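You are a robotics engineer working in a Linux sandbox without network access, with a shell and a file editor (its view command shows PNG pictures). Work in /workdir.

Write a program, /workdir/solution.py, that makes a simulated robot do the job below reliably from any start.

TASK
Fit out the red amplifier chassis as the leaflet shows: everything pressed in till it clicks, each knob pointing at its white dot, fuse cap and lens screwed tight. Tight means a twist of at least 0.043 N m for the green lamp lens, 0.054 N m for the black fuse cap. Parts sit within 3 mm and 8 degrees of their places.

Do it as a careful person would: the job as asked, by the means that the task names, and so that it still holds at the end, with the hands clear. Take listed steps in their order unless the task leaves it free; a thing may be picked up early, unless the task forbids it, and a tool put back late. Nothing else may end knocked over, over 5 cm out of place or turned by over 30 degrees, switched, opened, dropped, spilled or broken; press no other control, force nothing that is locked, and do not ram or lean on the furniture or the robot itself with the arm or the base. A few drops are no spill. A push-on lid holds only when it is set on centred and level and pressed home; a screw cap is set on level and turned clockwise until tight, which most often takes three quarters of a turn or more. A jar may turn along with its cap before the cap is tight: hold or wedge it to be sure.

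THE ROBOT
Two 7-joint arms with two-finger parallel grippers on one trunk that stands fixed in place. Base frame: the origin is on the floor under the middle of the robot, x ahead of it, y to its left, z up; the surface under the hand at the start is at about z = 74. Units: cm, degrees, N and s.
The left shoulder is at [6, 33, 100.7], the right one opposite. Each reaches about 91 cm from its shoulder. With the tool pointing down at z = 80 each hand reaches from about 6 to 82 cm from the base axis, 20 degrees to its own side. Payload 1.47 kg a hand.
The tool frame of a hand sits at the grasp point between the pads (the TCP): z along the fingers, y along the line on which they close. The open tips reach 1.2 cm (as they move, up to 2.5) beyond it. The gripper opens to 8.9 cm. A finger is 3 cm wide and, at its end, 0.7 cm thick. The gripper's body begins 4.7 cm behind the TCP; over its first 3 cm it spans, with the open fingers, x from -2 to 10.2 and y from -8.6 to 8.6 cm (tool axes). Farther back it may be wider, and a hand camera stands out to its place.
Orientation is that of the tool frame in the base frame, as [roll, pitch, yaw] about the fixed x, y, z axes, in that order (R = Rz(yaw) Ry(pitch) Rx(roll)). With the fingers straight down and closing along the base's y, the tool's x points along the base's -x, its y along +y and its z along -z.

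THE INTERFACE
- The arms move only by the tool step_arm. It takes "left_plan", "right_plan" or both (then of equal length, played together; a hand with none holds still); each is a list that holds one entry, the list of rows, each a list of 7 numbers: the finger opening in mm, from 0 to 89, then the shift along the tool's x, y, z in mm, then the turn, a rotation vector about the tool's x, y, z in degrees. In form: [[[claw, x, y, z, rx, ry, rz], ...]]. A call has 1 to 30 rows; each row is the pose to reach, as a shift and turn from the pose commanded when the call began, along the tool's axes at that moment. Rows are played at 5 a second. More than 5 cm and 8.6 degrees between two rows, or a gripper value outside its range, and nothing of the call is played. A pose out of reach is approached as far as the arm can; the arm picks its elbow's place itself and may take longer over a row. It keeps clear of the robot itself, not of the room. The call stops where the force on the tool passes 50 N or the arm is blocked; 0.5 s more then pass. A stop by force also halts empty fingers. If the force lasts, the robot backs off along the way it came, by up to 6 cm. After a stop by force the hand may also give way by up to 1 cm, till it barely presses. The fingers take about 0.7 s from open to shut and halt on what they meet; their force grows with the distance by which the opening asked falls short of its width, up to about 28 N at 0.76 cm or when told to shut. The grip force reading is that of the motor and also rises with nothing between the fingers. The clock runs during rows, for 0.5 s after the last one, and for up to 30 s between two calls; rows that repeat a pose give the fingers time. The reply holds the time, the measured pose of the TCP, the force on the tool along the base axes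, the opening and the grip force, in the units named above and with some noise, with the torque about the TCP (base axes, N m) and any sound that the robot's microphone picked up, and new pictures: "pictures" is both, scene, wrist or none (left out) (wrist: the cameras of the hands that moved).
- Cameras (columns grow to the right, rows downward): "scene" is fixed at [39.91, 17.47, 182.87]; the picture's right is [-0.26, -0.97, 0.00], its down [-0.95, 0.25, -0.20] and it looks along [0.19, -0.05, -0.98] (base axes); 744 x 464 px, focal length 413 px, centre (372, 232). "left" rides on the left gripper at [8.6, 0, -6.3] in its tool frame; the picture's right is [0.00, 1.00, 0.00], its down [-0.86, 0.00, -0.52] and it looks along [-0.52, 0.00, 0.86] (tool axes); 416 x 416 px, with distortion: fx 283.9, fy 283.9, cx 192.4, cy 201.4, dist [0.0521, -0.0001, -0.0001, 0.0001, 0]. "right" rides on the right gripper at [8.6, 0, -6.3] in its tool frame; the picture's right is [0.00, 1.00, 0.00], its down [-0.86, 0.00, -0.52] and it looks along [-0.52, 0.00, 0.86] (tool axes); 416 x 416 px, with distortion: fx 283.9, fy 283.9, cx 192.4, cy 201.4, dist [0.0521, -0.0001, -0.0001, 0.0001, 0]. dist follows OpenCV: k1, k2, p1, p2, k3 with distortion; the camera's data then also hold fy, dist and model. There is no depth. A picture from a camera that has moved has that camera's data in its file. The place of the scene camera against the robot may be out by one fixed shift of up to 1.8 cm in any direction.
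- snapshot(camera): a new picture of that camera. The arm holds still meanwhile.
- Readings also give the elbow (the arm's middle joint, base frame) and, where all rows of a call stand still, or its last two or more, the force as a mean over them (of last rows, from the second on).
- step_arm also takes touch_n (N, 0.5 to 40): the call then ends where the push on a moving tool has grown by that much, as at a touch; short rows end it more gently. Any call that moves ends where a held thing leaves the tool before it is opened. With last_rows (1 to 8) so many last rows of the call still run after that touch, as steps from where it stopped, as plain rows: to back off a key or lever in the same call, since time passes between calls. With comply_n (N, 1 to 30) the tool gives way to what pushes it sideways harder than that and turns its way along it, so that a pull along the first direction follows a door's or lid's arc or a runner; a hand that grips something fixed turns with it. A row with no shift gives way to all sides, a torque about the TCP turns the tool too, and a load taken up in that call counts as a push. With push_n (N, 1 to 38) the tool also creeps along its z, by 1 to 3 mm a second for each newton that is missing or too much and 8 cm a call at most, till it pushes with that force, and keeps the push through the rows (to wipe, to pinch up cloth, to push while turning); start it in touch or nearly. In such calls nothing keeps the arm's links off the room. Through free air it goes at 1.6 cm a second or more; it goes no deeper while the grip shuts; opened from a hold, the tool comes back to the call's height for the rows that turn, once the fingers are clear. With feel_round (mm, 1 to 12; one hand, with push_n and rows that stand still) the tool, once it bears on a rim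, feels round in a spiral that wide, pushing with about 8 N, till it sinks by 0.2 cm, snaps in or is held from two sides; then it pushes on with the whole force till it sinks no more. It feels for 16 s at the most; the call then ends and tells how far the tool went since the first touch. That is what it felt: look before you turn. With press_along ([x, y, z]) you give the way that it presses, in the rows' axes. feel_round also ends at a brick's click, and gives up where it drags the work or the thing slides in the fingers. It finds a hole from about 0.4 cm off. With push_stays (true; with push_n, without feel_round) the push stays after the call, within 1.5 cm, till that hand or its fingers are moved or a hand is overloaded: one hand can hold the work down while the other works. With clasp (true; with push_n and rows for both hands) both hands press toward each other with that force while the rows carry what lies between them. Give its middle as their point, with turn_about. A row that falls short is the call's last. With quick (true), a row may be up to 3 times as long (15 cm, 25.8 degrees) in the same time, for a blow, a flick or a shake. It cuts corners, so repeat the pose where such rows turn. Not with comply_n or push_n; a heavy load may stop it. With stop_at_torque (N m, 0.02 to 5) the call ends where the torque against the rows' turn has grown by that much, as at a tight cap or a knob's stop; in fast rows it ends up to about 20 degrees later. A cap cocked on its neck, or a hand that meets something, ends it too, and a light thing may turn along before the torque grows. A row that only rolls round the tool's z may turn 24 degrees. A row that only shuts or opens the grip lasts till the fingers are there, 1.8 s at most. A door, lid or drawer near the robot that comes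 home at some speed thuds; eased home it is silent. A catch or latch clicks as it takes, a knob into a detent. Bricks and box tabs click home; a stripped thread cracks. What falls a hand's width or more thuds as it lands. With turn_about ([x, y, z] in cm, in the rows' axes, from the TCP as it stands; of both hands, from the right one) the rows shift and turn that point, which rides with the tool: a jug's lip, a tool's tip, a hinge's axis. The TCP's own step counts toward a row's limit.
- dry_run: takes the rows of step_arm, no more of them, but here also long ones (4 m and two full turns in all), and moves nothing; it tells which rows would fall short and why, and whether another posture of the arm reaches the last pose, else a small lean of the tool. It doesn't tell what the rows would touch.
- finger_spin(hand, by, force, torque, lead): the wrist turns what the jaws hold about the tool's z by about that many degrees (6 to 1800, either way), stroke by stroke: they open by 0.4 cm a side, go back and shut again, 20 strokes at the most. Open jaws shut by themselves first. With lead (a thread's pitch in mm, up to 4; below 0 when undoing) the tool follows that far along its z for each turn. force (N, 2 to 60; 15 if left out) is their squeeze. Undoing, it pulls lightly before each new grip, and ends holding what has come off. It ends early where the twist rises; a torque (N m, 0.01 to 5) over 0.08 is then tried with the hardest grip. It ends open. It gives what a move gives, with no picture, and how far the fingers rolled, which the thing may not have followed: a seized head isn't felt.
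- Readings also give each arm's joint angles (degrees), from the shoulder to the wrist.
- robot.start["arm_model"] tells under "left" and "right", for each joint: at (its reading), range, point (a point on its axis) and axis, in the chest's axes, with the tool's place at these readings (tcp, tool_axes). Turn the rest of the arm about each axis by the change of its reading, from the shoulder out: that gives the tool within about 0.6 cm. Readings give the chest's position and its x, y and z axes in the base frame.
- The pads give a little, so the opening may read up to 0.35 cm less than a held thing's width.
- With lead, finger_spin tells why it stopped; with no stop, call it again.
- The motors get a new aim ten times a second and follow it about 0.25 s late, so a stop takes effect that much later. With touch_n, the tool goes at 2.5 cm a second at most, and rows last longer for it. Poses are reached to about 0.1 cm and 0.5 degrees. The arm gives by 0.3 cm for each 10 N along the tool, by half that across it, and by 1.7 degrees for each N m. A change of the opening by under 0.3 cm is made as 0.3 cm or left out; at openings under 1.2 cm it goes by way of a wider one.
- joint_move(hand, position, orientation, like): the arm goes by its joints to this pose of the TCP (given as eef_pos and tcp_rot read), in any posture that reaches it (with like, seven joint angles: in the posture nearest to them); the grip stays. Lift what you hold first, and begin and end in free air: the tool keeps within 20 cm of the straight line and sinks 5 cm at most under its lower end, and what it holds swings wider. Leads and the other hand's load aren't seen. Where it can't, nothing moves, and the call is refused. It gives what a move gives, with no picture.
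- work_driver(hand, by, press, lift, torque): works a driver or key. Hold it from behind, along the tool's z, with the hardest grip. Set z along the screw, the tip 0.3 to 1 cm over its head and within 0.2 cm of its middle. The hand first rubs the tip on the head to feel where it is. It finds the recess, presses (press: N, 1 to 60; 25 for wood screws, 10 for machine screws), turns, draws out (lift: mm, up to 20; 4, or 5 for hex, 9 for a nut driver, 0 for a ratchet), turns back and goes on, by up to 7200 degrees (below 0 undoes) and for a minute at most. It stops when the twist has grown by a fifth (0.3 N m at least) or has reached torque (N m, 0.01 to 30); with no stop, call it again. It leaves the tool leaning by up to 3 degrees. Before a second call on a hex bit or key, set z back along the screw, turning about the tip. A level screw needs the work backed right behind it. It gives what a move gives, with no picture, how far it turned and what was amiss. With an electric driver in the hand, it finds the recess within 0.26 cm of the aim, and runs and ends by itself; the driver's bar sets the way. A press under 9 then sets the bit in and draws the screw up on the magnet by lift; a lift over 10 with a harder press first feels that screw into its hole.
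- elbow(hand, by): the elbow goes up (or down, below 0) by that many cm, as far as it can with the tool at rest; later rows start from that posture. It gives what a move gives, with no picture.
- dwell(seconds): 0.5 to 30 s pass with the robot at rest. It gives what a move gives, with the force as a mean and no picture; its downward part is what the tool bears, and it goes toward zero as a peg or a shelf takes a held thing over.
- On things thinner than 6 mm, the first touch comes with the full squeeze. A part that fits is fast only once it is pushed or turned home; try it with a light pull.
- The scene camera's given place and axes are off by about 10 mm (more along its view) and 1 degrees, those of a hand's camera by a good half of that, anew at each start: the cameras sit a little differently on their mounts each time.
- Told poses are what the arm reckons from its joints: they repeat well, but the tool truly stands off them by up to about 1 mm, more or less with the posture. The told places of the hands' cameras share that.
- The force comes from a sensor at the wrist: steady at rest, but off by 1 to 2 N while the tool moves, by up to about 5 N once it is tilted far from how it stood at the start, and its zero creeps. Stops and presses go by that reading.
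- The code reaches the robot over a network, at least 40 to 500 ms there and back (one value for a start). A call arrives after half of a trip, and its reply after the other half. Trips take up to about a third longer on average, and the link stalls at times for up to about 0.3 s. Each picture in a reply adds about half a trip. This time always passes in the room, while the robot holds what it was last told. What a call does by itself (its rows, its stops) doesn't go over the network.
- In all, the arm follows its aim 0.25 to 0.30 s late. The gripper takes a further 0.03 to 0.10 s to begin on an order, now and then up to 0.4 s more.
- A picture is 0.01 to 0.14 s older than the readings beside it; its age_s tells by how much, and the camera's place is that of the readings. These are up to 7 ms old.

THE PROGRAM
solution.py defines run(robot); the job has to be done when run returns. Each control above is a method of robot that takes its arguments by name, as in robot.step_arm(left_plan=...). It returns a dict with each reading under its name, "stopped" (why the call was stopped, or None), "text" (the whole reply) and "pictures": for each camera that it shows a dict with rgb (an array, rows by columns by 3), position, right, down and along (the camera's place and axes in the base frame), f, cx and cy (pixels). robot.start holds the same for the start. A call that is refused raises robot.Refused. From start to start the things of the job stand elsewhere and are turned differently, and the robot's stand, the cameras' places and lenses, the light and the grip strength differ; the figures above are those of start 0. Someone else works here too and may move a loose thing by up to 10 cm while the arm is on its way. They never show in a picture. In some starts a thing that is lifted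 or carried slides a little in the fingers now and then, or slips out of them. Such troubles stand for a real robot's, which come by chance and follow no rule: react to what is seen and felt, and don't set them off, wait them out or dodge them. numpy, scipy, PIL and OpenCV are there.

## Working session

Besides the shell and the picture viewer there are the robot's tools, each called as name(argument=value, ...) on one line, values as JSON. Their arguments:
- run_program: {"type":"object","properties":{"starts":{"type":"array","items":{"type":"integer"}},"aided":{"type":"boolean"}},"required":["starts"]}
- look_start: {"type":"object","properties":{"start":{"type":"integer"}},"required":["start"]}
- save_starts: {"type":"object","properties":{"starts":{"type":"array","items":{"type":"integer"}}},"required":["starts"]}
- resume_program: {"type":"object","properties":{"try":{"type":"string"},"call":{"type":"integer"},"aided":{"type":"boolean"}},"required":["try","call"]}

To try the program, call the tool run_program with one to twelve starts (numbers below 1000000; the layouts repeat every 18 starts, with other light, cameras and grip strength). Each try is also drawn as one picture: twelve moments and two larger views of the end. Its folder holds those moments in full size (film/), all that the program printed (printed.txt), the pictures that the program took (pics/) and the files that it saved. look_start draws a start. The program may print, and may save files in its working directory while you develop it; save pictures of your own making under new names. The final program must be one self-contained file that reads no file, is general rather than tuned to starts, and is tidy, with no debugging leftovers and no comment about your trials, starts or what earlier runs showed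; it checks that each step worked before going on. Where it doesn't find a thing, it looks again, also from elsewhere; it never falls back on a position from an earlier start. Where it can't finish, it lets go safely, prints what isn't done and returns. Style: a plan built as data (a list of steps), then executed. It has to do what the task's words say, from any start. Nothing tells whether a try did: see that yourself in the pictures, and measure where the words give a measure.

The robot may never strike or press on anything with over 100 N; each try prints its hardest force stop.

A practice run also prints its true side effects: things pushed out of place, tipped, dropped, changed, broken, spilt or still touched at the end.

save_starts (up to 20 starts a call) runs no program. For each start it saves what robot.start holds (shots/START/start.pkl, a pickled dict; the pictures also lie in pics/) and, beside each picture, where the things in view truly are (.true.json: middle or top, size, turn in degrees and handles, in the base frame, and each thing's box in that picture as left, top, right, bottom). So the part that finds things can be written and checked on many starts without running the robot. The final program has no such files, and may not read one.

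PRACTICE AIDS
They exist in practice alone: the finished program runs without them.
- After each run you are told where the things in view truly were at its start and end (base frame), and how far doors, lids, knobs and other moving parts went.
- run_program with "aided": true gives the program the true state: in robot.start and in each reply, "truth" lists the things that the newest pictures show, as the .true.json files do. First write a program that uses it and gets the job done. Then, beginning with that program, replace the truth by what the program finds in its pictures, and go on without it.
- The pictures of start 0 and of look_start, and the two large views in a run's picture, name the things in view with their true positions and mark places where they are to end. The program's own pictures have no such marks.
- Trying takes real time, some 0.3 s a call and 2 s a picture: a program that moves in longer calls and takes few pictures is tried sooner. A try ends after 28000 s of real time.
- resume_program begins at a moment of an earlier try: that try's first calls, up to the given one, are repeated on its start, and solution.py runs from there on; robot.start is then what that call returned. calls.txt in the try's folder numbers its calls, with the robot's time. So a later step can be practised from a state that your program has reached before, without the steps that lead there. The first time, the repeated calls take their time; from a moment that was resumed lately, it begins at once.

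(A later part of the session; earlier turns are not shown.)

```bash
cd /workdir && cat src/i_job.py
```

```text
# ---------------------------------------------------------------- the job

# How high over its seat a part may bear and still count as entered, for each way of fitting.
MOUTH = {"press": 2.0, "cover": 3.5, "drop": 0.85, "screw": 0.6}
THREAD = (800, 2000)    # the least and the most turning that a screwed part may take


class Job:
    def __init__(self, robot):
        readings = dict(robot.start)
        self.hand, spare = (Hand(robot, side, readings) for side in HANDS)
        self.hand.other, spare.other = spare, self.hand
        self.eyes = Eyes(self.hand)
        self.mishaps = (Trouble, robot.Refused)
        self.world = self.planner = None
        self.done = set()
        self.part = self.grasp = None       # what the hand holds, and how
        self.zero = None                    # the wrench on the tool just before it came down

    def use(self, hand):
        """Goes on with this hand, and sends the other one to its rest."""
        if hand is not self.hand:
            self.hand.swing(self.hand.rest, *self.eyes.unsurveyed())
            self.hand = hand

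    def draw_near(self):
        """Pulls the chassis nearer where some of its seats are out of reach."""
        world, planner = self.world, self.planner
        for _ in range(7):
            limits = planner.reach_limits()
            pulls = [] if limits is None else planner.pulls(limits)
            if not pulls:
                break
            world.reserved = Solids([box(*CHASSIS, frame) for _, frames in pulls for frame in frames])
            self.handle(planner.clearing_move)
            self.pull(*pulls[0])
        world.reserved = Solids()

    def pull(self, handle, frames):
        """Slides the chassis through these frames, as far as it follows the hand."""
        hand, world = self.hand, self.world
        grip = self.planner.handle_grip(handle)
        if grip is None:
            raise Trouble("the chassis cannot be gripped")
        hand.grip(grip.gap)
        hand.swing(grip.q, world.solids())
        zero = hand.wrench(1)
        if hand.approach(grip.tool, 0.5, 5) > 0.5 or abs(hand.grip(0) - handle[2] - 0.3) > 1.0:
            raise Trouble("the fingers missed the transformer")
        note(hand, f'handle {handle} {len(frames)} {(frames[-1] - world.chassis)[:2, 3]}')  #L
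        hold, width = inverse(world.chassis) @ hand.pose, hand.gap
        way = [between(a, b, share) for a, b in zip([world.chassis, *frames], frames) for share in (0.5, 1)]
        steps = [b @ inverse(a) for a, b in zip([world.chassis, *way], way)]
        for step in steps[:1] + steps:
            hand.haul(step, zero)
            note(hand, f'pulled')  #L
            if np.linalg.norm(hand.force(zero)) > 43 or abs(hand.gap - width) > 0.6:
                break
        hand.ease(zero)
        moved = hand.pose @ inverse(hold)
        world.move_chassis(pose((*moved[:2, 3], world.chassis[2, 3]), turn(Z, heading(moved[:3, 0]))))
        hand.grip(grip.gap)
        hand.shift(grip.goal.rise * Z, 1.0)
        self.eyes.locate_chassis(moved=True)
        log('  now', world.chassis[:2, 3], heading(world.chassis[:3, 0]).round(1), 'wanted', frames[-1][:2, 3], heading(frames[-1][:3, 0]).round(1))  #L

    @property
    def held_frame(self):
        return self.hand.pose @ inverse(self.grasp.tool)

    def height(self, put):
        """How high the held part stands over its place."""
        return self.held_frame[2, 3] - put.frame[2, 3]

    def holds(self):
        return self.hand.laden and abs(self.hand.gap - self.grasp.width) < 0.35

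    def check_hold(self):
        if not self.holds():
            raise Trouble(f"the {self.part.kind.name} slipped from the fingers")

    def close_on(self, part, grasp, tool, rise):
        """Comes down round a part, at last square to the line between the pads, and grips it."""
        hand, back = self.hand, unit(Z - tool[2, 1] * tool[:3, 1])
        hand.move(shifted(tool, rise * Z))
        if hand.approach(shifted(tool, 1.5 * back), 0.5, 5) > 0.3 or hand.approach(tool, 0.25, 5) > 0.3:
            self.world.failed.append(tool)
            raise Trouble(f"the fingers met something beside the {part.kind.name}")
        hand.grip(grasp.width - 1)
        note(hand, f'grip short')  #L
        sag = inverse(tool) @ hand.pose
        self.grasp = Grasp(grasp.tool @ pose(sag[:3, 3] * (1, 0, 1)), grasp.width)
        if not self.holds():
            raise Trouble(f"the {part.kind.name} is not between the pads")
        self.part = part
        self.world.parts.remove(part)
        hand.load = np.c_[apply(inverse(self.grasp.tool), part.kind.spheres[:, :3]), part.kind.spheres[:, 3]]

    def take(self, move, scans):
        """Picks the part up, after a last look at it."""
        hand, part, pick = self.hand, move.part, move.pick
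        hand.grip(pick.gap)
        hand.swing(pick.q, self.world.solids())
        planned = part.frame
        if hand is self.eyes.hand and not self.eyes.still_there(part, scans):
            self.eyes.examine(part)
            if apart(part.frame, planned)[0] > 0.5:
                raise Trouble(f"the {part.kind.name} has been moved")
            hand.swing(pick.q, self.world.solids())
        tool = part.frame @ inverse(planned) @ pick.tool
        self.close_on(part, move.grasp, tool, pick.goal.rise)
        hand.shift(2 * Z, 0.6)
        hand.move(shifted(tool, pick.goal.rise * Z), 1.2)
        self.check_hold()

    def take_again(self, step):
        """Grips the part that stands in the step's seat but is not fast yet."""
        grasp, put = self.planner.grip_again(step)
        log('== again', step.name, round(np.degrees(np.arccos(min(1, -grasp.tool[2, 2])))), put.goal.sweep or '')  #L
        self.hand.grip(put.gap)
        self.hand.swing(put.q, self.world.solids())
        self.zero, self.hand.clicked = self.hand.wrench(1), False
        self.close_on(self.world.placed[step], grasp, put.tool, put.goal.rise)
        del self.world.placed[step]
        return put

    def lower(self, put, travel):
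        """Brings the held part down on its place until it bears; tells how high over that it then is."""
        hand, tool = self.hand, put.frame @ self.grasp.tool
        hand.clicked = False
        hand.swing(put.q, self.world.solids())
        hand.move(shifted(tool, put.goal.rise * Z))
        self.zero = hand.wrench(1)
        self.eyes.picture(); log('  held', held(self))  #L
        self.check_hold()
        if hand.approach(shifted(tool, (travel + 0.6) * Z), 0.3, 4) < 0.2:
            hand.approach(shifted(tool, -0.5 * Z), 0.15, 3)
        self.check_hold()
        note(hand, f'touch {self.held_frame[:3, 3] - put.frame[:3, 3]}')  #L
        return self.height(put)

    def feel_in(self, put):
        self.hand.feel_in(9, 0.45)
        note(self.hand, f'feel {self.held_frame[:3, 3] - put.frame[:3, 3]}')  #L
        return self.height(put)

    def push(self, put, force):
        """Presses the held part down with up to this force, and with half of it while it is still on a rim."""
        hand, centre = self.hand, (self.hand.pose[:3, 3] + (put.frame @ self.grasp.tool)[:3, 3]) / 2
        for _ in range(22):
            height = self.height(put)
            if hand.clicked or not -0.7 < height < 2 or hand.force(self.zero)[2] > force * (0.5 if height > 0.6 else 1):
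                break
            hand.bear_down(self.zero, centre)
            note(hand, f'push {self.held_frame[:3, 3] - put.frame[:3, 3]}')  #L
        return self.height(put)

    def release(self, put, step=None):
        """Lets the held part go, in the step's seat if there is one, and lifts the hand off it."""
        hand, part = self.hand, self.part
        hand.ease(self.zero)
        hand.grip(put.gap)
        part.frame, part.fitted = put.frame, step is not None
        self.world.parts.append(part)
        if step:
            self.world.placed[step] = part
        self.part, hand.load = None, np.zeros((0, 4))
        hand.shift(2 * Z, 0.7)
        hand.shift((put.goal.rise - 2) * Z, 1.5)

    def set_down(self, put):
        """Puts the held part on the bench top or into the rack."""
        sinks = self.part.kind.pins if put.goal.place == "rack" else 0.0
        height = self.lower(put, sinks)
        for _ in range(2):
            if sinks and height > 0.45:
                self.feel_in(put)
                height = self.push(put, 14)
        if height > (0.45 if sinks else 1.0 if put.frame[2, 2] > 0.8 else 2.2):
            self.world.failed.append(put.tool)
            raise Trouble(f"the {self.part.kind.name} does not come down on its place")
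        self.release(put)

    def slide(self, move):
        """Draws a part over the bench top under the finger tips."""
        hand, pick = self.hand, move.pick
        hand.grip(pick.gap)
        hand.swing(pick.q, self.world.solids())
        hand.move(shifted(pick.tool, pick.goal.rise * Z))
        if not 0.1 < hand.approach(shifted(pick.tool, -0.6 * Z), 0.15, 3) < 1.1:
            raise Trouble(f"the fingers missed the {move.part.kind.name}")
        note(hand, f'slide {(hand.pose - pick.tool)[:3, 3]}')  #L
        hand.shift((move.put.tool - pick.tool)[:3, 3], 0.2, push_n=6)
        note(hand, f'slid {(hand.pose - move.put.tool)[:3, 3]}')  #L
        hand.shift(pick.goal.rise * Z, 0.5)
        move.part.frame = move.put.frame

    def handle(self, next_move):
        """Makes the moves that next_move gives, until there is none or one to a seat: then it ends holding the part."""
        examined = {}
        for _ in range(24):
            move = next_move()
            if move is None:
                return None
            if move.part not in examined:
                examined[move.part] = self.eyes.examine(move.part)
                continue
            log('==', move.part.kind.name, move.part.middle, 's' if move.part.stands else 'l', gtag(move), '->', move.put.goal.place, move.put.frame[:3, 3], move.put.goal.sweep or '')  #L
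            scans = examined.pop(move.part)
            self.world.left.setdefault(move.part, []).append(move.part.frame)
            if move.put.goal.place == "slide":
                self.slide(move)
                continue
            self.use(move.hand)
            self.take(move, scans)
            if move.put.goal.place == "seat":
                return move.put
            self.set_down(move.put)
            self.use(self.eyes.hand)
        raise Trouble("no good grasp is to be had")

    def enter(self, step, put):
        """Brings the held part into the mouth of its seat."""
        height = self.lower(put, step.travel)
        if step.way in ("drop", "screw") and height > MOUTH[step.way] - 0.08:
            height = self.feel_in(put)
        if height > MOUTH[step.way]:
            raise Trouble(f"the {step.name} does not go into its place")

    def press(self, step, put):
        for attempt in range(4):
            if attempt:
                self.hand.ease(self.zero)
                self.feel_in(put)
            self.push(put, 34)
            if self.hand.clicked:
                return
        raise Trouble(f"the {step.name} does not click home")

    cover = press

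    def drop(self, step, put):
        """Nothing is left to do: the part falls home when the fingers open."""

    def screw(self, step, put):
        hand, part, axis = self.hand, self.part, put.frame[:3, 3]
        home, resisted = put.frame @ self.grasp.tool, False
        while part.turned < THREAD[1]:
            start = hand.pose
            if resisted and self.tighten(step, put):
                break
            resisted = not resisted and not hand.turn_down(axis, put.goal.sweep, stop_at_torque=0.08)
            part.turned += max(apart(start, hand.pose)[1], 5)
            if resisted: note(hand, f'stop {part.turned:.0f}')  #L
            hand.grip(put.gap)
            hand.move(home)
            hand.move(home)
            self.zero = hand.wrench() if resisted else self.zero
            hand.grip(step.kind.width - 1)
            self.check_hold()
        log('  turned', round(part.turned))  #L
        if not THREAD[0] < part.turned < THREAD[1]:
            raise Trouble(f"the {step.name} does not run on its thread")

    def tighten(self, step, put):
        """Turns the gripped part on by little steps; True, with open fingers, once it is clearly tight.

        The sensor's zero drifts as the tool turns, so a high reading is checked against one with open fingers."""
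        hand, axis, enough = self.hand, put.frame[:3, 3], step.torque + 0.05
        for _ in range(put.goal.sweep // 2):
            hand.turn_down(axis, 2)
            gripped = hand.wrench()
            log('    twist', round(hand.twist(gripped - self.zero, axis), 3))  #L
            if hand.twist(gripped - self.zero, axis) > enough + 0.01:
                hand.grip(put.gap)
                self.zero = hand.wrench()
                log('    twist', f'({hand.twist(gripped - self.zero, axis):.3f})')  #L
                if hand.twist(gripped - self.zero, axis) > enough:
                    return True
                hand.grip(step.kind.width - 1)
        return False

    def fit(self, step):
        world, planner = self.world, self.planner
        self.eyes.locate_chassis()
        if not world.placed or not planner.seatable(step, world.chassis):
            self.draw_near()
        again = step in world.placed
        put = self.take_again(step) if again else self.handle(lambda: planner.next_move(step))
        entered = again
        try:
            if not again:
                self.enter(step, put)
                entered = True
            getattr(self, step.way)(step, put)
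        except Trouble:
            if self.holds():
                world.failed.append(put.tool)
            if entered and step.way != "press":
                self.release(put, step)
            raise
        self.release(put, step)
        self.done.add(step)
        self.hand.shunned.clear()
        if not self.verify([step]):
            raise Trouble(f"the {step.name} does not sit in its place")
        log('  RESULT', step.name, result(self, world.placed[step]))  #L

    def verify(self, steps):
        """Looks at the uncovered parts of these steps; a step whose part is not in its seat is due again."""
        placed = self.world.placed
        covered = {earlier for earlier in steps for later in placed
                   if later.seat[:2] == earlier.seat[:2] and PLAN.index(later) > PLAN.index(earlier)}
        lost = [step for step in steps if step in placed and step not in covered and not self.eyes.inspect(step)]
        for step in lost:
            log('  LOST', step.name)  #L
            self.world.parts.remove(placed.pop(step))
            self.done.discard(step)
        return not lost

    def let_go(self):
        """Empties the hand safely and lifts it clear."""
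        hand = self.hand
        hand.wrench(1)
        if not (self.part and hand.laden):
            self.part, hand.load = None, np.zeros((0, 4))
            hand.grip(hand.gap + 0.8)
        hand.shift(8 * Z, 1.0)
        if self.part and hand.laden:
            kind, solids, planner = self.part.kind, self.world.solids(), Planner(hand, self.world)
            self.grasp = Grasp(self.grasp.tool, hand.gap)
            goals = (planner.free_places(self.part, upright) for upright in (kind in PINCHES, kind not in PINCHES))
            put = next(filter(None, (planner.put(kind, self.grasp, goal, solids) for goal in goals)), None)
            if put is None:
                raise Trouble(f"no place to put the {kind.name} down")
            self.set_down(put)
        self.part, hand.load = None, np.zeros((0, 4))
        hand.climb(self.eyes.unsurveyed())
        hand.grip(8.9)
        self.use(self.eyes.hand)

    def work(self):
        """Does the steps of the plan in their order; after a mishap it tidies up, looks at everything and goes on."""
        self.hand.grip(8.9)
        spare = self.hand.other
        spare.go([pose((22, -30, 108), pointing(20))], UNSEEN)
        spare.rest, self.hand.rest = spare.joints, self.hand.posture([pose((36, 30, 110), pointing(0))], Solids())
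        self.world = self.eyes.find_bench()
        self.planner = Planner(self.hand, self.world)
        mishaps, in_a_row = 0, 0
        while True:
            try:
                if in_a_row:
                    self.let_go()
                    self.eyes.locate_chassis()
                    self.verify(PLAN)
                if in_a_row or not self.world.parts:
                    self.eyes.survey()
                step = next((step for step in PLAN if step not in self.done), None)
                if step:
                    self.fit(step)
                elif self.verify(PLAN):
                    return
                else:
                    raise Trouble("a part has come out again")
                in_a_row = 0
            except self.mishaps:
                import sys; mishap = sys.exc_info()[1]  #L
                log('TROUBLE', mishap); note(self.hand, 'then'); self.eyes.picture(); log('     ', f'#{len(PICS) - 1}')  #L
                mishaps, in_a_row = mishaps + 1, in_a_row + 1
                if mishaps > 15 or in_a_row > 4:
                    raise


def run(robot):
    job = Job(robot)
    try:
        job.work()
    except job.mishaps as mishap:
        print(f"Stopped: {mishap}. Not done: {', '.join(step.name for step in PLAN if step not in job.done)}.")
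        if job.planner:
            with suppress(*job.mishaps):
                job.let_go()
    finally:  #L
        dump()  #L
```

```bash
cd /workdir && cat src/c_things.py; cat fin.py; cat w29.py; cat w28.py
```

```text
# ---------------------------------------------------------------- the things of the job

@dataclass(frozen=True, eq=False)
class Kind:
    """A kind of part. Its frame lies at the middle of its foot, with z up its axis."""
    name: str
    count: int
    outline: tuple          # (height, radius) from the foot to the top
    width: float            # where the pads take it
    lows: tuple             # heights for the pads' lowest corner when it stands
    middles: tuple = ()     # heights for the middle of the pads when it lies
    rests: tuple = ()       # how it may lie: height of the foot's middle, slope of the axis, roll about that
    holes: tuple = ()       # its holes in the rack, along the bench's y
    pins: float = 0.0       # how far its foot goes into such a hole

    @property
    def length(self):
        return self.outline[-1][0]

    @property
    def girth(self):
        """The width that open fingers have to pass."""
        return max(self.width, 2 * max(r for z, r in self.outline if z > min(self.lows)))

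    @property
    def spheres(self):
        """Spheres (x, y, z, radius) that fill it."""
        heights, radii = np.array(self.outline).T
        z = np.linspace(0.4, self.length - 0.4, int(self.length) + 1)
        r = np.minimum(np.interp(z, heights, radii), np.minimum(z, self.length - z))
        body = np.c_[0 * z, 0 * z, z, r]
        return np.r_[body, [(0, 1.4, 1.5, 0.45), (0, -0.7, 1.4, 0.6)]] if self is KNOB else body


CAPACITOR = Kind("filter capacitor", 1, ((0, 0.95), (1.1, 0.95), (1.1, 1.55), (1.8, 1.55), (1.8, 1.75), (7.3, 1.75)),
                 3.5, (3.4, 4.4), (4.2, 5.2), ((1.75, 0, 0),), (5.25,), 1.1)
RECTIFIER = Kind("rectifier valve", 1, ((0, 0.95), (1.1, 0.95), (1.1, 1.65), (3.3, 1.65), (3.3, 1.5), (6.3, 1.95),
                                        (9.2, 1.45), (10.0, 1.0), (10.4, 0)),
                 3.9, (4.6,), (6.3,), ((1.57, 2.8, 0),), (11.8,), 1.1)
OUTPUT = Kind("output valve", 2, ((0, 0.95), (1.1, 0.95), (1.1, 1.6), (3.2, 1.6), (3.2, 1.47), (7.6, 1.47),
                                  (8.3, 1.0), (8.6, 0)),
              2.95, (3.8, 4.8), (5.2, 6.0), ((1.64, -1.6, 0),), (18.4, 25.0), 1.1)
PREAMP = Kind("preamp valve", 3, ((0, 0.6), (0.75, 0.6), (0.75, 1.03), (4.7, 1.03), (5.7, 0)),
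              2.0, (1.9, 2.8), (3.0, 3.7), ((1.0, 0, 0),), (31.1, 36.3, 41.5), 0.75)
CAN = Kind("shielding can", 3, ((0, 1.35), (6.2, 1.35)), 2.7, (2.4, 3.6), (3.4, 4.4), ((1.35, 0, 0),))
FUSE = Kind("fuse", 1, ((0, 0.32), (3.2, 0.32)), 0.63, (2.0,), (2.4,), ((0.32, 0, 0),), (0.0,), 1.6)
LENS = Kind("lamp lens", 1, ((0, 1.02), (0.7, 1.02), (0.7, 0.8), (1.2, 0.8), (1.7, 0.4)),
            2.0, (0.17,), (), ((1.02, 0, 0),))
CAP = Kind("fuse cap", 1, ((0, 1.03), (2.0, 1.03), (2.4, 0.9)), 2.0, (0.7, 1.25), (), ((1.03, 0, 0),))
KNOB = Kind("knob", 5, ((0, 0.95), (0.9, 0.7), (2.0, 0.6)), 1.2, (1.2,), (),
            ((1.22, -20, 0), (1.22, -20, 180), (0.86, 17, 90), (0.82, 25, 65), (0.82, 25, 115)))
KINDS = (CAPACITOR, RECTIFIER, OUTPUT, PREAMP, CAN, FUSE, LENS, CAP, KNOB)
UPRIGHT = (0, 90, 0)
HEADLONG = {KNOB: [(KNOB.length, -90, 0)], LENS: [(1.45, -45, 0)]}      # further rests, which only a fall leads to


def resting(kind, rest, place=(0, 0, 0), yaw=0.0):
    """The frame of a part in this rest on a level top, with its middle over place and its top toward yaw."""
    height, slope, roll = rest
    R = turn(Z, yaw) @ turn(Y, 90 - slope) @ turn(Z, roll)
    return pose(place - R[:, 2] * (1, 1, 0) * kind.length / 2 + height * Z, R)


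@dataclass(eq=False)
class Part:
    kind: Kind
    frame: np.ndarray
    fitted: bool = False    # in its seat, whether fast or not
    turned: float = 0.0     # how far it has been screwed on

    @property
    def stands(self):
        return self.frame[2, 2] > 0.8

    @property
    def middle(self):
        return apply(self.frame, (0, 0, self.kind.length / 2))

    @property
    def rest(self):
        """The way of lying that is nearest to its pose."""
        return max(self.kind.rests, key=lambda rest: resting(self.kind, rest)[2, :3] @ self.frame[2, :3])

    def room(self, solids):
        """Its least gap to these solids."""
        return solids.gaps(self.frame[None], self.kind.spheres)[0]

    def solids(self):
        if self.kind is KNOB:
            blade = box((-0.75, -1.42, 0.8), (0.75, 1.9, 2.1), self.frame)
            return Solids([blade], [cylinder(self.frame, 0.95, 0, 0.8)])
        outline = self.kind.outline
        return Solids((), [cylinder(self.frame, max(r, s), a, b)
                           for (a, r), (b, s) in zip(outline, outline[1:]) if b > a])


@dataclass(frozen=True)
class Step:
    """One step of the leaflet; seat is where the part's foot ends, in the chassis's frame."""
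    name: str
    kind: Kind
    seat: tuple
    travel: float           # from the first touch to the seat
    way: str = "press"      # press in till it clicks, cover a valve till it clicks, drop in, or screw
    torque: float = 0.0     # N m at which a screwed part is tight


RACK_TOP = 1.6
DECK = 5.8
VALVE_ROW, CONTROL_ROW = 0.6, -6.3
PREAMPS = (-18.0, -11.8, -5.6)
SHAFTS = (-18.5, -12.9, -7.3, -1.7, 3.9)
OCTALS = ((-16.5, 6.9), (17.5, VALVE_ROW), (9.5, VALVE_ROW), (2.0, VALVE_ROW))
LAMP, FUSE_HOLDER = (11.0, CONTROL_ROW), (17.5, CONTROL_ROW)
CHASSIS = ((-22, -10, 0), (22, 10, DECK))
# Where the chassis can be gripped, at its transformers: place, heading of the line between the pads, width.
HANDLES = (((-2.3, 7.3), 90, 4.7), ((13.7, 7.3), 90, 4.7), ((-2.3, 7.3), 0, 7.0))

PLAN = [
    Step("filter capacitor", CAPACITOR, (*OCTALS[0], 6.0), 1.1),
    Step("rectifier valve", RECTIFIER, (*OCTALS[1], 6.0), 1.1),
    *[Step(f"output valve {n}", OUTPUT, (*at, 6.0), 1.1) for n, at in enumerate(OCTALS[2:], 1)],
    *[Step(f"preamp valve {n}", PREAMP, (x, VALVE_ROW, 5.95), 0.75) for n, x in enumerate(PREAMPS, 1)],
    *[Step(f"shielding can {n}", CAN, (x, VALVE_ROW, 5.95), 5.7, "cover") for n, x in enumerate(PREAMPS, 1)],
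    Step("fuse", FUSE, (*FUSE_HOLDER, 5.85), 1.9, "drop"),
    Step("lamp lens", LENS, (*LAMP, 6.05), 1.25, "screw", 0.043),
    Step("fuse cap", CAP, (*FUSE_HOLDER, 7.05), 2.1, "screw", 0.054),
    *[Step(f"knob {n}", KNOB, (x, CONTROL_ROW, 6.1), 1.05) for n, x in enumerate(SHAFTS, 1)],
]

# The bench top and the rack, in the bench's frame: on the top, under the fuse's hole of the rack.
BENCH = ((-11.5, -13.5, -4), (76, 56.5, 0))
RACK = ((-2.07, -1.68, 0), (2.07, 44.03, RACK_TOP))


class World:
    """What is known of the workplace."""

    def __init__(self, bench, chassis):
        self.bench, self.chassis, self.parts = bench, chassis, []
        self.placed = {}                # the part in each step's seat
        self.reserved = Solids()        # where the chassis is about to go
        self.left = {}                  # for each part, the frames that it has been taken from
        self.wary = False               # whether the hand is to keep wide of parts that may roll
        self.failed = []                # poses of the tool that have not worked

    def room(self):
        boxes = [BENCH, RACK, ((-90, 57, -74), (90, 90, 150)), ((-13, -90, -74), (90, -14.5, 70)),
                 ((36, -14, 0), (76, 57, 30))]
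        return Solids([box(*b, self.bench) for b in boxes] + [box((-20, -48, 60), (17, 48, 74))])

    def bare_chassis(self):
        boxes = [CHASSIS, ((9, 6, DECK), (18.4, 8.6, 11)), ((9.8, 4.9, DECK), (17.6, 9.7, 10.3)),
                 ((-5.8, 6, DECK), (1.2, 8.6, 9.8)), ((-5.2, 4.9, DECK), (0.6, 9.7, 9.3))]
        posts = [(at, 1.75, 7.1) for at in OCTALS] + [((x, VALVE_ROW), 1.1, 6.7) for x in PREAMPS]
        posts += [((x, CONTROL_ROW), 0.3, 7.15) for x in SHAFTS]
        posts += [(LAMP, 0.7, 6.55), (LAMP, 0.35, 7.3), (FUSE_HOLDER, 1.1, 7.1), (FUSE_HOLDER, 0.66, 7.75)]
        return Solids([box(*b, self.chassis) for b in boxes],
                      [cylinder(self.chassis @ pose((*at, 0)), r, DECK, top) for at, r, top in posts])

    def precarious(self, part):
        """Whether a touch might make the part roll off the bench."""
        return not part.stands and (apply(inverse(self.bench), part.middle) - BENCH[0])[:2].min() < 4

    def solids(self, without=()):
        berths = {p: 0.7 if self.precarious(p) else 0.25 * (not p.stands) for p in self.parts if p not in without}
        parts = (part.solids().grown(self.wary * berth) for part, berth in berths.items())
        return sum(parts, self.room() + self.bare_chassis())

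    def seat(self, step):
        return self.chassis @ pose(step.seat)

    def move_chassis(self, frame):
        for part in self.parts:
            if part.fitted:
                part.frame = frame @ inverse(self.chassis) @ part.frame
        self.chassis = frame

    def on_deck(self, part):
        return part.frame[2, 3] > self.chassis[2, 3] + DECK - 0.5

    def holes(self, kind):
        return [self.bench @ pose((0, y, RACK_TOP - kind.pins)) for y in kind.holes]

    def loose(self, kind=None):
        return [p for p in self.parts if not p.fitted and kind in (None, p.kind)]
# offline replay of a final run's pictures
from mock2 import *
import glob,re,json,cv2
exec(open('src/h_eyes.py').read())
def pics(run):
    out={}
    for f in glob.glob(f'/workdir/runs/{run}/pics/*_left.json'):
        d=json.load(open(f)); d['file']=f[:-4]+'png'; out[int(re.findall(r'(\d+)_left',f)[0])]=d
    return dict(sorted(out.items()))
def load(d): return dict(d,rgb=cv2.imread(d['file'])[...,::-1].copy())
def world(run):
    try: return pickle.load(open(f'/tmp/fw_{run}.pkl','rb'))
    except Exception: pass
    P=pics(run); K=[k for k in P if k>0]; mount=np.eye(4)
    v=View(load(P[K[0]]),mount); ch=find_chassis(v,74)[0]
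    views=[View(load(P[k]),mount) for k in K[1:10]]
    for reach in (2.6,0.5):
        ch,mount=fit_dots(views,ch,mount,reach,calibrate=True)
        for v in views: v.camera=v.told@mount
    b=find_rack(View(load(P[K[10]]),mount),ch[2,3])[0]; W=World(b,ch)
    b=fit_edges(RACK_EDGES,b,[scan(P[k],mount,W) for k in K[11:26]],0.6)
    pickle.dump((b,ch,mount),open(f'/tmp/fw_{run}.pkl','wb')); return b,ch,mount
def scan(d,mount,W,gap=8.9,on=False):
    told=pose(d['position'],np.c_[d['right'],d['down'],d['along']])
    return Scan(load(d),mount,W,told@inverse(CAMERA_IN_TOOL),hand_spheres(gap),on)
from fin import *
run='040_start202'; P=pics(run); b,ch,mount=world(run); W=World(b,ch)
W.parts=[Part(s.kind,W.seat(s),True) for s in PLAN[:6]]
print([k for k in P if 720<=k<=830])
S=[scan(P[k],mount,W) for k in P if 741<=k<=788]; print(len(S))
parts=find_parts(W,S,apply(W.bench,BENCH_TOP))
for p in parts:
    if p.kind is CAN:
        print(p.middle,p.frame[:3,2])
        for k in (794,800,804,809,815,821):
            s=scan(P[k],mount,W)
            for z,way in ((0,-1),(6.2,1)):
                c=apply(p.frame,(0,0,z)); o=way*p.frame[:3,2]; face=unit(s.camera[:3,3]-c)@o
                if face>0.1 and unit(c-s.camera[:3,3])@s.camera[:3,2]>0.98: print('  ',k,way,round(face,2),closed_end(CAN,s,c,o))
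d=P[1033]; T=pose(d['position'],np.c_[d['right'],d['down'],d['along']])@inverse(CAMERA_IN_TOOL); print(T)
for sc,p in search(CAN,W,S,apply(W.bench,BENCH_TOP),14,False): print(round(sc,2),p.middle,p.frame[:3,2])
f=polish(CAN,resting(CAN,CAN.rests[0],np.array([64.5,40.2,b[2,3]]),42+180),S); print(f)
import pickle,numpy as np,itertools
np.set_printoptions(precision=2,suppress=True,linewidth=170)
A,RAD,M=pickle.load(open('/tmp/ends2.pkl','rb')); y,face,cid=M.T; cid=cid.astype(int); print(A.shape)
feats={}
for i,j in itertools.permutations(range(len(RAD)),2):
    d=np.sort(A[:,j]-A[:,i],2)
    for q in (2,4,7): feats[(RAD[i],RAD[j],q)]=d[...,q].max(1)
def fit(X):
    X=np.c_[X,np.ones(len(X))]; w=np.zeros(X.shape[1]); t=(y+1)/2
    for _ in range(15):
        p=1/(1+np.exp(-X@w)); w-=np.linalg.solve((X.T*(p*(1-p)))@X+0.02*np.eye(len(w)),X.T@(p-t)+0.02*w)
    z=X@w; return np.log1p(np.exp(-y*z)).mean(),w,z
def show(keys):
    l,w,z=fit(np.array([feats[k] for k in keys]).T); t=np.bincount(cid,y*z); print(keys,round(l,3),w,'wrong',(y*z<0).sum(),np.sort(y*z)[:5],'cans',np.sort(t[np.bincount(cid)>0])[:6],t[-1].round(1))
show([(0.4,0.7,7),(1.0,1.3,7)])
K=list(feats); best=sorted(K,key=lambda k:fit(feats[k][:,None])[0])[:12]
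pairs=sorted(((fit(np.c_[feats[a],feats[b]])[0],a,b) for a in best for b in K),key=lambda x:x[0])[:6]
for l,a,b in pairs: show([a,b])
l,a,b=pairs[0]
for l,c in sorted(((fit(np.c_[feats[a],feats[b],feats[c]])[0],c) for c in K))[:4]: show([a,b,c])
```

```bash
cd /workdir && cat src/e_plan.py
```

```text
# ---------------------------------------------------------------- planning grasps

@dataclass(eq=False)
class Grasp:
    tool: np.ndarray        # in the part's frame
    width: float            # between the pads
    cost: float = 0.0
    firm: bool = True       # fit to stand the part up or to press it home


@dataclass
class Goal:
    """Frames of which a part is to take one: from rise above, and with room to be turned clockwise by sweep."""
    frames: list
    rise: float
    sweep: int = 0
    prices: object = 0.0
    place: str = "bench"


@dataclass
class Visit:
    """From the posture q, the tool comes straight down to the pose tool, with the part at frame."""
    frame: np.ndarray
    tool: np.ndarray
    goal: Goal
    gap: float              # of the open fingers
    q: np.ndarray


@dataclass
class Move:
    hand: Hand
    part: Part
    grasp: Grasp
    pick: Visit
    put: Visit


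PICK_PLAYS, PUT_PLAYS = (1.5, 0.8), (1.0,)     # by how much the fingers open wider than the part
GYRATION = 15.0         # how far from its middle the chassis rubs on the bench, on average


def upright_grasps(kind):
    """Grasps of a standing part; the fingers lean toward its x, or along a knob's blade."""
    out = []
    for n, low in enumerate(kind.lows):
        for lean in (0, 8, 12, 15, 18, 22, 26, 30, 40, 50, 60):
            axes = pointing(0, lean)
            ahead = np.interp(lean, (0, 15, 45, 90), (-1.5, -0.55 if kind in (LENS, CAP) else -1.0, 0, 1.0))
            centre = (ahead, 0, low) + 1.5 * axes[:, 0] - tip_reach(kind.width) * axes[:, 2]
            for roll in (0, 180):
                for yaw in (90, -90) if kind is KNOB else (0,):
                    tool = pose(-0.4 * Y * (kind is KNOB), turn(Z, yaw)) @ pose(centre, pointing(0, lean, roll))
                    out.append(Grasp(tool, kind.width, (lean / 40) ** 2 + 0.5 * n + roll / 400))
    return out


def lying_grasp(kind, middle, depth, lean, roll):
    """A grasp across a lying part, whose x points down, with the pads' lowest corner by depth under its axis."""
    axes, tip = pointing(0, lean), tip_reach(kind.width)
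    centre = max(depth, 0.2) * X - 1.5 * np.sign(axes[0, 0]) * axes[:, 0] - tip * axes[:, 2]
    heights = np.linspace(-6, 6, 241)
    x, _, z = ((np.outer(heights, Z) - centre) @ axes).T
    on_pad = (np.abs(x) < 1.5) & (np.abs(z - tip + PAD_LENGTH / 2) < PAD_LENGTH / 2)
    return pose(centre + (min(depth - 0.2, 0), 0, middle - heights[on_pad].mean()), pointing(0, lean, roll))


def lying_grasps(kind):
    """Grasps of a lying part: deep ones across it; for tight places shallow ones, at an end, and from end to end."""
    out = []
    height, slope, _ = kind.rests[0]
    spare = min(0.25, kind.width / 4)
    for n, middle in enumerate(kind.middles):
        deepest = height + middle * np.sin(np.radians(slope)) - spare
        for depth in [deepest] + [d for d in (0.75, 0.3, -0.15) if d < deepest - 0.25 and (d > 0 or height > 1.5)]:
            for lean in (30, 38, 45, 52, 58, 64, 72, 90, 105, 120, 135) if depth > 0 else (90,):
                cost = abs(lean - 45) / 40 + 0.5 * n + 2 * (deepest - depth) + 2 * (depth < 0)
                firm = depth >= min(deepest, 0.7)
                out += [Grasp(lying_grasp(kind, middle, depth, lean, roll), kind.width, cost, firm)
                        for roll in (0, 180)]
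    depths = height - spare, min(0.45, height - spare)
    barrel = [z for z, radius in kind.outline if abs(2 * radius - kind.width) < 0.1]
    ends = (barrel[0] - 0.3, barrel[-1] + 0.3) if len(barrel) > 1 else ()
    for depth, middle, roll in lattice(depths, ends, (0, 180)):
        if all(radius < kind.width / 2 + 0.05 for z, radius in kind.outline if abs(z - middle) < 1.8):
            centre = (depth - tip_reach(kind.width), 0, middle)
            out.append(Grasp(pose(centre, pointing(0, 90, roll)), kind.width, 3.5 - depth, False))
    depths = np.unique([*depths, depths[1] - min(kind.outline[0][1], kind.outline[-1][1]) / 2])
    for depth, aside, roll in lattice(depths, (0, -0.45, 0.45, -0.9, 0.9) if kind.length < 7.5 else (), (0, 180)):
        centre = (depth - tip_reach(kind.length), aside, kind.length / 2)
        out.append(Grasp(pose(centre, np.c_[Y, Z, X] @ turn(Z, roll)), kind.length, 4 + abs(aside) - depth, False))
    return out


# Where the small parts are pinched after a fall: middle of the line between the pads, its heading, its length.
PINCHES = {LENS: [((0, 0, 0.35), 90, 2.04)], CAP: [((0, 0, 1.2), 90, 2.06)],
           KNOB: [((0, 0.27, 1.5), 90, 3.07)] + [((0, 0, 0.35), across, 1.9) for across in (0, 25, -25)]}
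SAFE_TILT = {LENS: 36, CAP: 20, KNOB: 24}       # from which they fall back on their feet


def pinches(part):
    """Grasps of a small part that does not stand, by the end of the pads or a corner, from all round."""
    out = []
    for centre, across, width in PINCHES[part.kind]:
        if part.kind is not KNOB or abs(part.frame[2, :3] @ level(across)) < 0.2:
            for angle, corner, roll in lattice(range(0, 360, 10), (-1.15, 0, 1.15), (0, 180)):
                tool = pose(centre, pointing(across - 90, angle, roll)) @ pose((corner, 0, 0.4 - tip_reach(width)))
                out.append(Grasp(tool, width, abs(corner) / 2 + 4 * (1 + (part.frame @ tool)[2, 2]), False))
    return out


def trailing(chassis, place, way, length):
    """The frames that the chassis slides through, cm by cm, as this place on it is pulled this way."""
    frames = [chassis]
    for _ in range(length):
        lever = frames[-1][:3, :3] @ (*place, 0)
        spin = np.degrees(np.cross(lever, way)[2] / (GYRATION ** 2 + lever @ lever))
        frames.append(nudged(frames[-1], (*way[:2], spin), (*place, 0))[0])
    return np.array(frames[1:])


class Planner:
    def __init__(self, hand, world):
        self.hand, self.world = hand, world

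    def outward(self, place):
        return heading(place - self.hand.arm.shoulder)

    def alike(self, kind, frame, rise, **more):
        """The goal of all frames that stand for this pose of a part."""
        z = frame[:3, 2]
        if kind is KNOB:
            return Goal([frame], rise, **more)
        if abs(z[2]) > 0.8:
            yaws = self.outward(frame[:3, 3]) + np.arange(0, 360, 5 if more.get("sweep") else 15)
            return Goal([along(frame[:3, 3], z) @ pose(R=turn(Z, yaw)) for yaw in yaws], rise, **more)
        x, tilts = unit(z * z[2] - Z), np.array([0, -8, 8, -16, 16, -25, 25, -33, 33, -42, 42, -50, 50])
        frames = [pose(frame[:3, 3], np.c_[x, np.cross(z, x), z] @ turn(Z, tilt)) for tilt in tilts]
        return Goal(frames, rise, prices=np.abs(tilts) / 15, **more)

    def options(self, kind, grasps, goal, solids, plays):
        """For each grasp, the goal's frames where the hand has room: (cost, frame, opening), best first."""
        count = len(goal.frames)
        frames, holds = np.tile(goal.frames, (len(grasps), 1, 1)), np.repeat([g.tool for g in grasps], count, 0)
        tools, widths = frames @ holds, np.repeat([g.width for g in grasps], count)
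        cost, gaps = np.full(len(tools), np.inf), np.zeros(len(tools))
        usable = self.hand.arm.within_reach(tools) & ((tools @ CAMERA_IN_TOOL)[:, 2, 3] > self.world.bench[2, 3] + 2)
        for width in set(widths):
            for n, play in enumerate(plays):
                opening = min(max(width, kind.girth) + play, 8.9)
                stations = [(opening, lift, 0) for lift in np.r_[0, 0.7, 1.5:goal.rise:1.5, goal.rise]]
                stations += [(width, 0, 0)] + [(opening, 0, angle) for angle in range(10, goal.sweep + 1, 10)]
                fine = np.flatnonzero(usable & (widths == width) & np.isinf(cost))
                for gap, lift, angle in stations:
                    spheres = hand_spheres(gap)
                    spheres[:BODY, 3] -= 0.2
                    at = pose(lift * Z) @ frames[fine] @ pose(R=turn(Z, -angle)) @ holds[fine]
                    fine = fine[solids.gaps(at, spheres) > 0.25]
                cost[fine], gaps[fine] = 0.6 * n, opening
        for tool in self.world.failed:
            difference = np.abs(tools - tool)[:, :3]
            similar = (difference[..., :3].max((1, 2)) < 0.2) & (difference[..., 3].max(1) < 2.5)
            cost[similar] += 20 if goal.place == "seat" else np.inf
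        out = unit((frames[:, :3, 3] - self.hand.arm.shoulder) * (1, 1, 0))
        x, _, z = (out[:, None] @ tools[:, :3, :3])[:, 0].T
        cost += 0.5 * (1 - x) + 1.5 * (np.hypot(*tools[:, :2, 2].T) - z)
        cost, gaps = cost.reshape(-1, count) + goal.prices, gaps.reshape(-1, count)
        return [[(c[k], goal.frames[k], g[k]) for k in np.argsort(c) if np.isfinite(c[k])] for c, g in zip(cost, gaps)]

    def visit(self, grasp, options, goal, solids):
        for _, frame, gap in options[:4] + options[4::len(options) // 5 + 1]:
            tool = frame @ grasp.tool
            poses = [shifted(tool, h * Z) for h in np.linspace(goal.rise, -0.4, int(goal.rise / 2) + 2)]
            poses += [frame @ pose(R=turn(Z, -angle)) @ grasp.tool for angle in range(10, goal.sweep + 1, 10)]
            q = self.hand.posture(poses, solids, gap)
            if q is not None:
                return Visit(frame, tool, goal, gap, q)
        return None

    def put(self, kind, grasp, goal, solids):
        return goal.frames and self.visit(grasp, self.options(kind, [grasp], goal, solids, PUT_PLAYS)[0], goal, solids)

    def grasps(self, kind, part=None):
        """The grasps of this part, or of a standing one of its kind, that keep the gripper's body off it."""
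        own = Part(kind, np.eye(4)).solids()
        if not part or part.stands:
            grasps = upright_grasps(kind)
        else:
            grasps = pinches(part) if kind in PINCHES else lying_grasps(kind)
        bodies = np.array([apply(g.tool, hand_spheres(g.width)[BODY:, :3]) for g in grasps])
        return [g for g, room in zip(grasps, own.clearance(bodies, hand_spheres(2)[BODY:, 3])) if room > 0.1]

    def transfer(self, part, goal, without=()):
        """The move that brings the part to one of the goal's frames, or None. A pinched part is stood up aslant."""
        if not goal.frames:
            return None
        kind, solids = part.kind, self.world.solids((part, *without))
        source = self.alike(kind, part.frame, 6.0 if part.stands else 5.0)
        grasps, upright = self.grasps(kind, part), goal.frames[0][2, 2] > 0.8
        if upright and kind in PINCHES and not part.stands and goal.place == "bench":
            way = level(heading(-source.frames[0][2]))
            slant = pose(way + 0.2 * Z, turn(np.cross(Z, way), SAFE_TILT[kind])) @ pose(-way)
            source.frames = [frame @ inverse(slant) for frame in source.frames]
            grasps = [Grasp(slant @ g.tool, g.width, g.cost + 4 * (1 + (slant @ g.tool)[2, 2])) for g in grasps]
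        grasps = [g for g in grasps if g.firm or not upright]
        if not grasps:
            return None
        picks = {g: found for g, found in zip(grasps, self.options(kind, grasps, source, solids, PICK_PLAYS)) if found}
        grasps = sorted(picks, key=lambda g: g.cost + picks[g][0][0])
        for batch in (grasps[n:n + 24] for n in range(0, len(grasps), 24)):
            puts = {g: found for g, found in zip(batch, self.options(kind, batch, goal, solids, PUT_PLAYS)) if found}
            for grasp in sorted(puts, key=lambda g: g.cost + picks[g][0][0] + puts[g][0][0]):
                pick = self.visit(grasp, picks[grasp], source, solids)
                put = pick and self.visit(grasp, puts[grasp], goal, solids)
                if put:
                    return Move(self.hand, part, grasp, pick, put)
        return None

    def seats(self, step):
        """The goals that stand for the step's seat; for a screwed part, one for each length of stroke."""
        return [self.alike(step.kind, self.world.seat(step), step.travel + 2.5, sweep=sweep, place="seat")
                for sweep in ((60, 40, 30, 20) if step.way == "screw" else (0,))]

    def grip_again(self, step):
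        """A grasp of the part that stands in the step's seat, and the way down to it."""
        solids, grasps = self.world.solids([self.world.placed[step]]), self.grasps(step.kind)
        for goal in self.seats(step):
            goal.rise = 6.0
            found = {g: o for g, o in zip(grasps, self.options(step.kind, grasps, goal, solids, PUT_PLAYS)) if o}
            for grasp in sorted(found, key=lambda g: g.cost + found[g][0][0]):
                visit = self.visit(grasp, found[grasp], goal, solids)
                if visit:
                    return grasp, visit
        raise Trouble(f"the hand has no way to the {step.name}")

    def free_places(self, part, upright, away_from=None):
        """A goal of roomy places for a part: in the rack or on the bench top, where it is easily taken up again."""
        kind, world, shoulder = part.kind, self.world, self.hand.arm.shoulder
        solids = sum((p.solids() for p in world.parts if p is not part), world.bare_chassis())
        if upright and kind.holes:
            holes = np.array([hole for other in KINDS if other.pins == kind.pins for hole in world.holes(other)])
            distances = ground_distance(holes[:, :3, 3], (away_from or part).middle)
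            holes = holes[(solids.gaps(holes, kind.spheres) > 0.3) & (distances > (8 if away_from else 1))]
            return Goal([frame for hole in holes for frame in self.alike(kind, hole, 0).frames], 6.0, place="rack")
        places = apply(world.bench, lattice(np.arange(-7.5, 30, 1.5), np.arange(-8, 52, 1.5), [0]))
        places = places[ground_distance(places, shoulder) < (70 if upright else 77)]
        places = places[ground_distance(places, (away_from or part).middle) > (12 if away_from else 2)]
        brink = np.maximum(0, 11 - (apply(inverse(world.bench), places) - BENCH[0])[:, 0])
        handy = np.abs(ground_distance(places, shoulder) - 56) / 20 + 0.35 * brink
        solids += Solids(world.room().boxes[1:]) + world.reserved
        frames, prices = [], []
        for yaw in range(-180, 180, 30):
            rest, facing = (UPRIGHT, 90) if upright else (part.rest, 180)
            rests = np.array([resting(kind, rest, p, self.outward(p) + yaw + facing) for p in places])
            room = solids.gaps(rests, kind.spheres)
            price = np.where(room > 0.8, 4 - room + handy, np.inf)
            if not upright and kind not in PINCHES:
                spheres, open_to = hand_spheres(kind.girth + 1.2), []
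                for lean in (38, 58, 90):
                    tools = rests @ lying_grasp(kind, kind.middles[0], 0.5, lean, 0)
                    open_to.append(self.hand.arm.within_reach(tools, 2.5) & (solids.gaps(tools, spheres) > 0.3))
                price += np.select([open_to[0] & open_to[1], open_to[0] | open_to[1], open_to[2]], [0, 1.5, 5], np.inf)
            for before in world.left.get(part, ()):
                price[np.abs(rests - before).max((1, 2)) < 0.8] = np.inf
            price += abs(np.sin(np.radians(yaw))) * (kind is KNOB) if upright else abs(yaw) / 25
            for _ in range(10):
                best = np.argmin(price)
                if np.isfinite(price[best]):
                    frames.append(rests[best])
                    prices.append(price[best])
                    price[np.linalg.norm(places - places[best], axis=1) < 2.5] = np.inf
        return Goal(frames, 6.0 if upright else 5.0, prices=np.array(prices))

    def way_on(self, part, without=()):
        """A move that stands the part up, or else lays it where it is easier to take."""
        upright = self.free_places(part, True)
        move = self.transfer(part, upright, without)
        return move or (not part.stands and self.transfer(part, self.free_places(part, False), without))

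    def next_move(self, step):
        """A move that seats a part for this step, else one that prepares for that."""
        world = self.world
        parts = sorted(world.loose(step.kind), key=lambda part: (not part.stands, not world.precarious(part)))
        if not parts:
            raise Trouble(f"no {step.kind.name} is to be found")

        def plain():
            return self.first_move((self.transfer(part, goal) for goal in self.seats(step) for part in parts),
                                   map(self.way_on, parts), map(self.make_room, parts))

        move = self.warily(plain) or self.first_move(map(self.slide, parts), map(self.fetch, parts), self.tidying())
        if move is None:
            world.failed.clear()
            raise Trouble(f"the hand has no way to the {step.kind.name}")
        return move

    def warily(self, plan):
        """The move that plan gives with the hand kept wide of parts that may roll, else with it close by them."""
        for wary in (True, False):
            self.world.wary = wary
            if move := plan():
                return move
        return None

    @staticmethod
    def first_move(*choices):
        return next((move for moves in choices for move in moves if move), None)

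    def fetch(self, part):
        """A move by which the other hand brings a part to where this one can take it."""
        return Planner(self.hand.other, self.world).transfer(part, self.free_places(part, part.stands))

    def tidying(self):
        """Moves that stand lying parts up, which makes room on the bench."""
        return (self.transfer(part, self.free_places(part, True)) for part in self.world.loose() if not part.stands)

    def make_room(self, part):
        """A move that takes away a neighbour which hinders the part."""
        gaps = {other: part.room(other.solids()) for other in self.world.loose() if other is not part}
        near = [other for other in sorted(gaps, key=gaps.get) if gaps[other] < 3.9]
        if not self.way_on(part, near):
            return None
        near.sort(key=lambda other: not self.way_on(part, [other]))
        return self.first_move(self.transfer(other, self.free_places(other, other.stands, part)) for other in near)

    def slide(self, part):
        """A move that draws a hemmed-in part into the open, under the tips of the fingers."""
        kind, solids = part.kind, self.world.solids([part])
        if not (kind is KNOB if part.stands else kind.middles):
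            return None
        frame, gap = self.alike(kind, part.frame, 0).frames[0], kind.width / 2
        hand, around = hand_spheres(gap), Solids(solids.boxes[1:], solids.cylinders)
        ways = np.array([level(angle) for angle in range(0, 360, 20)])
        paths = np.array([[shifted(frame, d * way) for d in np.linspace(0, 3.5, 8)] for way in ways])
        room = around.gaps(paths.reshape(-1, 4, 4), kind.spheres).reshape(len(ways), -1)
        for k, roll in lattice(np.argsort(-room[:, -1]), (0, 180)).astype(int):
            if part.stands:
                hold = pose((0, 0, kind.length + tip_reach(gap)), pointing(90, 0, roll))
            else:
                hold = pose((-0.87 * kind.width / 2 - tip_reach(gap), 0, kind.middles[0]), pointing(0, 90, roll))
            tools, end = paths[k] @ hold, apply(inverse(self.world.bench), paths[k, -1, :3, 3])
            if (room[k].min() > min(room[k, 0] - 0.05, 0.3) and room[k, -1] > room[k, 0] + 0.5 and end[0] > -7
                    and solids.gaps(tools, hand).min() > 0):
                poses = [shifted(tools[0], 3 * Z), *tools[::2], tools[-1], shifted(tools[-1], 3 * Z)]
                q = self.hand.posture(poses, solids, gap)
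                if q is not None:
                    goal = Goal([], 3.0, place="slide")
                    ends = (Visit(paths[k, n], tools[n], goal, gap, q) for n in (0, -1))
                    return Move(self.hand, part, Grasp(hold, gap), *ends)
        return None

    def clearing_move(self):
        """A move that takes a part out of the chassis's way, or None where that is free."""
        world = self.world
        gaps = {part: part.room(world.reserved) for part in world.loose() if not (part.stands and part.kind.holes)}
        near = [part for part in sorted(gaps, key=gaps.get) if gaps[part] < (0.7 if part.stands else 3.5)]
        move = self.warily(lambda: self.first_move(map(self.way_on, near), map(self.make_room, near)))
        move = move or self.first_move(map(self.slide, near))
        if move is None and any(gaps[part] < 0.5 for part in near):
            raise Trouble("a part lies in the chassis's way")
        return move

    def seatable(self, step, chassis):
        """Whether the step can be done, with all earlier ones done, where the chassis stands at this frame."""
        world = World(self.world.bench, chassis)
        world.parts = [Part(earlier.kind, world.seat(earlier), True) for earlier in PLAN[:PLAN.index(step)]]
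        goal, solids, grasps = Planner(self.hand, world).seats(step)[-1], world.solids(), self.grasps(step.kind)
        options = self.options(step.kind, grasps, goal, solids, PUT_PLAYS)
        return any(found and self.visit(grasp, found, goal, solids) for grasp, found in zip(grasps, options))

    def reach_limits(self):
        """For each step, the distance from the shoulder that its seat may have; None where all are near enough."""
        world, limits, needs = self.world, [], []
        for step in PLAN:
            way = (self.hand.arm.shoulder - world.seat(step)[:3, 3]) * (1, 1, 0)
            nearer = (d for d in np.r_[-0.15, 0.6:15] if self.seatable(step, shifted(world.chassis, d * unit(way))))
            needs.append(next(nearer, 15))
            limits.append(np.linalg.norm(way) - (needs[-1] + 0.8 if needs[-1] > 0 else -2))
        log('needs', np.array(needs))  #L
        return np.array(limits) if max(needs) > 0 else None

    def pulls(self, limits):
        """Pulls at the transformers that bring the seats within their limits: (handle, frames of the chassis)."""
        world, shoulder = self.world, self.hand.arm.shoulder
        outline = np.r_[lattice(np.linspace(-22, 22, 23), (-10, 10), [1], [0]),
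                        lattice((-22, 22), np.linspace(-10, 10, 11), [1], [0])]
        seats, fixed = np.array([step.seat for step in PLAN]), Solids(world.room().boxes[1:4])

        def cost(pulls):
            end = pulls[-1][1][-1] if pulls else world.chassis
            beyond = ground_distance(apply(end, seats), shoulder) - limits
            return np.maximum(beyond, 0).sum() + sum(0.4 + 0.03 * len(frames) for _, frames in pulls)

        plans = [[]]
        for _ in range(3):
            for plan in list(plans):
                start = plan[-1][1][-1] if plan else world.chassis
                for handle in HANDLES:
                    place, across, _ = handle
                    if ground_distance(apply(start, (*place, 0)), shoulder) > 76:
                        continue
                    for side, slant in lattice((0, 180), (-24, -12, 0, 12, 24)):
                        frames = trailing(start, place, start[:3, :3] @ level(across + side + slant), 9)
                        count = np.cumprod(fixed.gaps(frames, outline) > 0.6).sum()
                        plans += [plan + [(handle, frames[:n])] for n in range(1, count + 1)]
            plans = sorted(plans, key=cost)[:12]
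        return plans[0]

    def handle_grip(self, handle):
        """A way down to a grip across a transformer, or None."""
        (place, across, width), chassis, solids = handle, self.world.chassis, self.world.solids()
        gap = min(width + 3, 8.9)
        spheres = hand_spheres(gap)
        outward = 90 * round((self.outward(apply(chassis, (*place, 0))) - heading(chassis[:3, 0])) / 90)
        for lean, roll in lattice((0, 7, 14, 20), (90, -90)):
            axes = chassis[:3, :3] @ pointing(outward, lean, roll + across - outward)
            lowest = (spheres[:, :3] @ axes[2] - spheres[:, 3]).min() - tip_reach(width) + tip_reach(gap)
            tool = pose(apply(chassis, (*place, DECK + 0.7 - lowest)), axes)
            q = self.hand.posture([shifted(tool, h * Z) for h in (7, 3.5, 0)], solids, gap)
            if q is not None and solids.gaps(tool[None], spheres)[0] > -0.3:
                return Visit(chassis, tool, Goal([], 7.0), gap, q)
        return None
```

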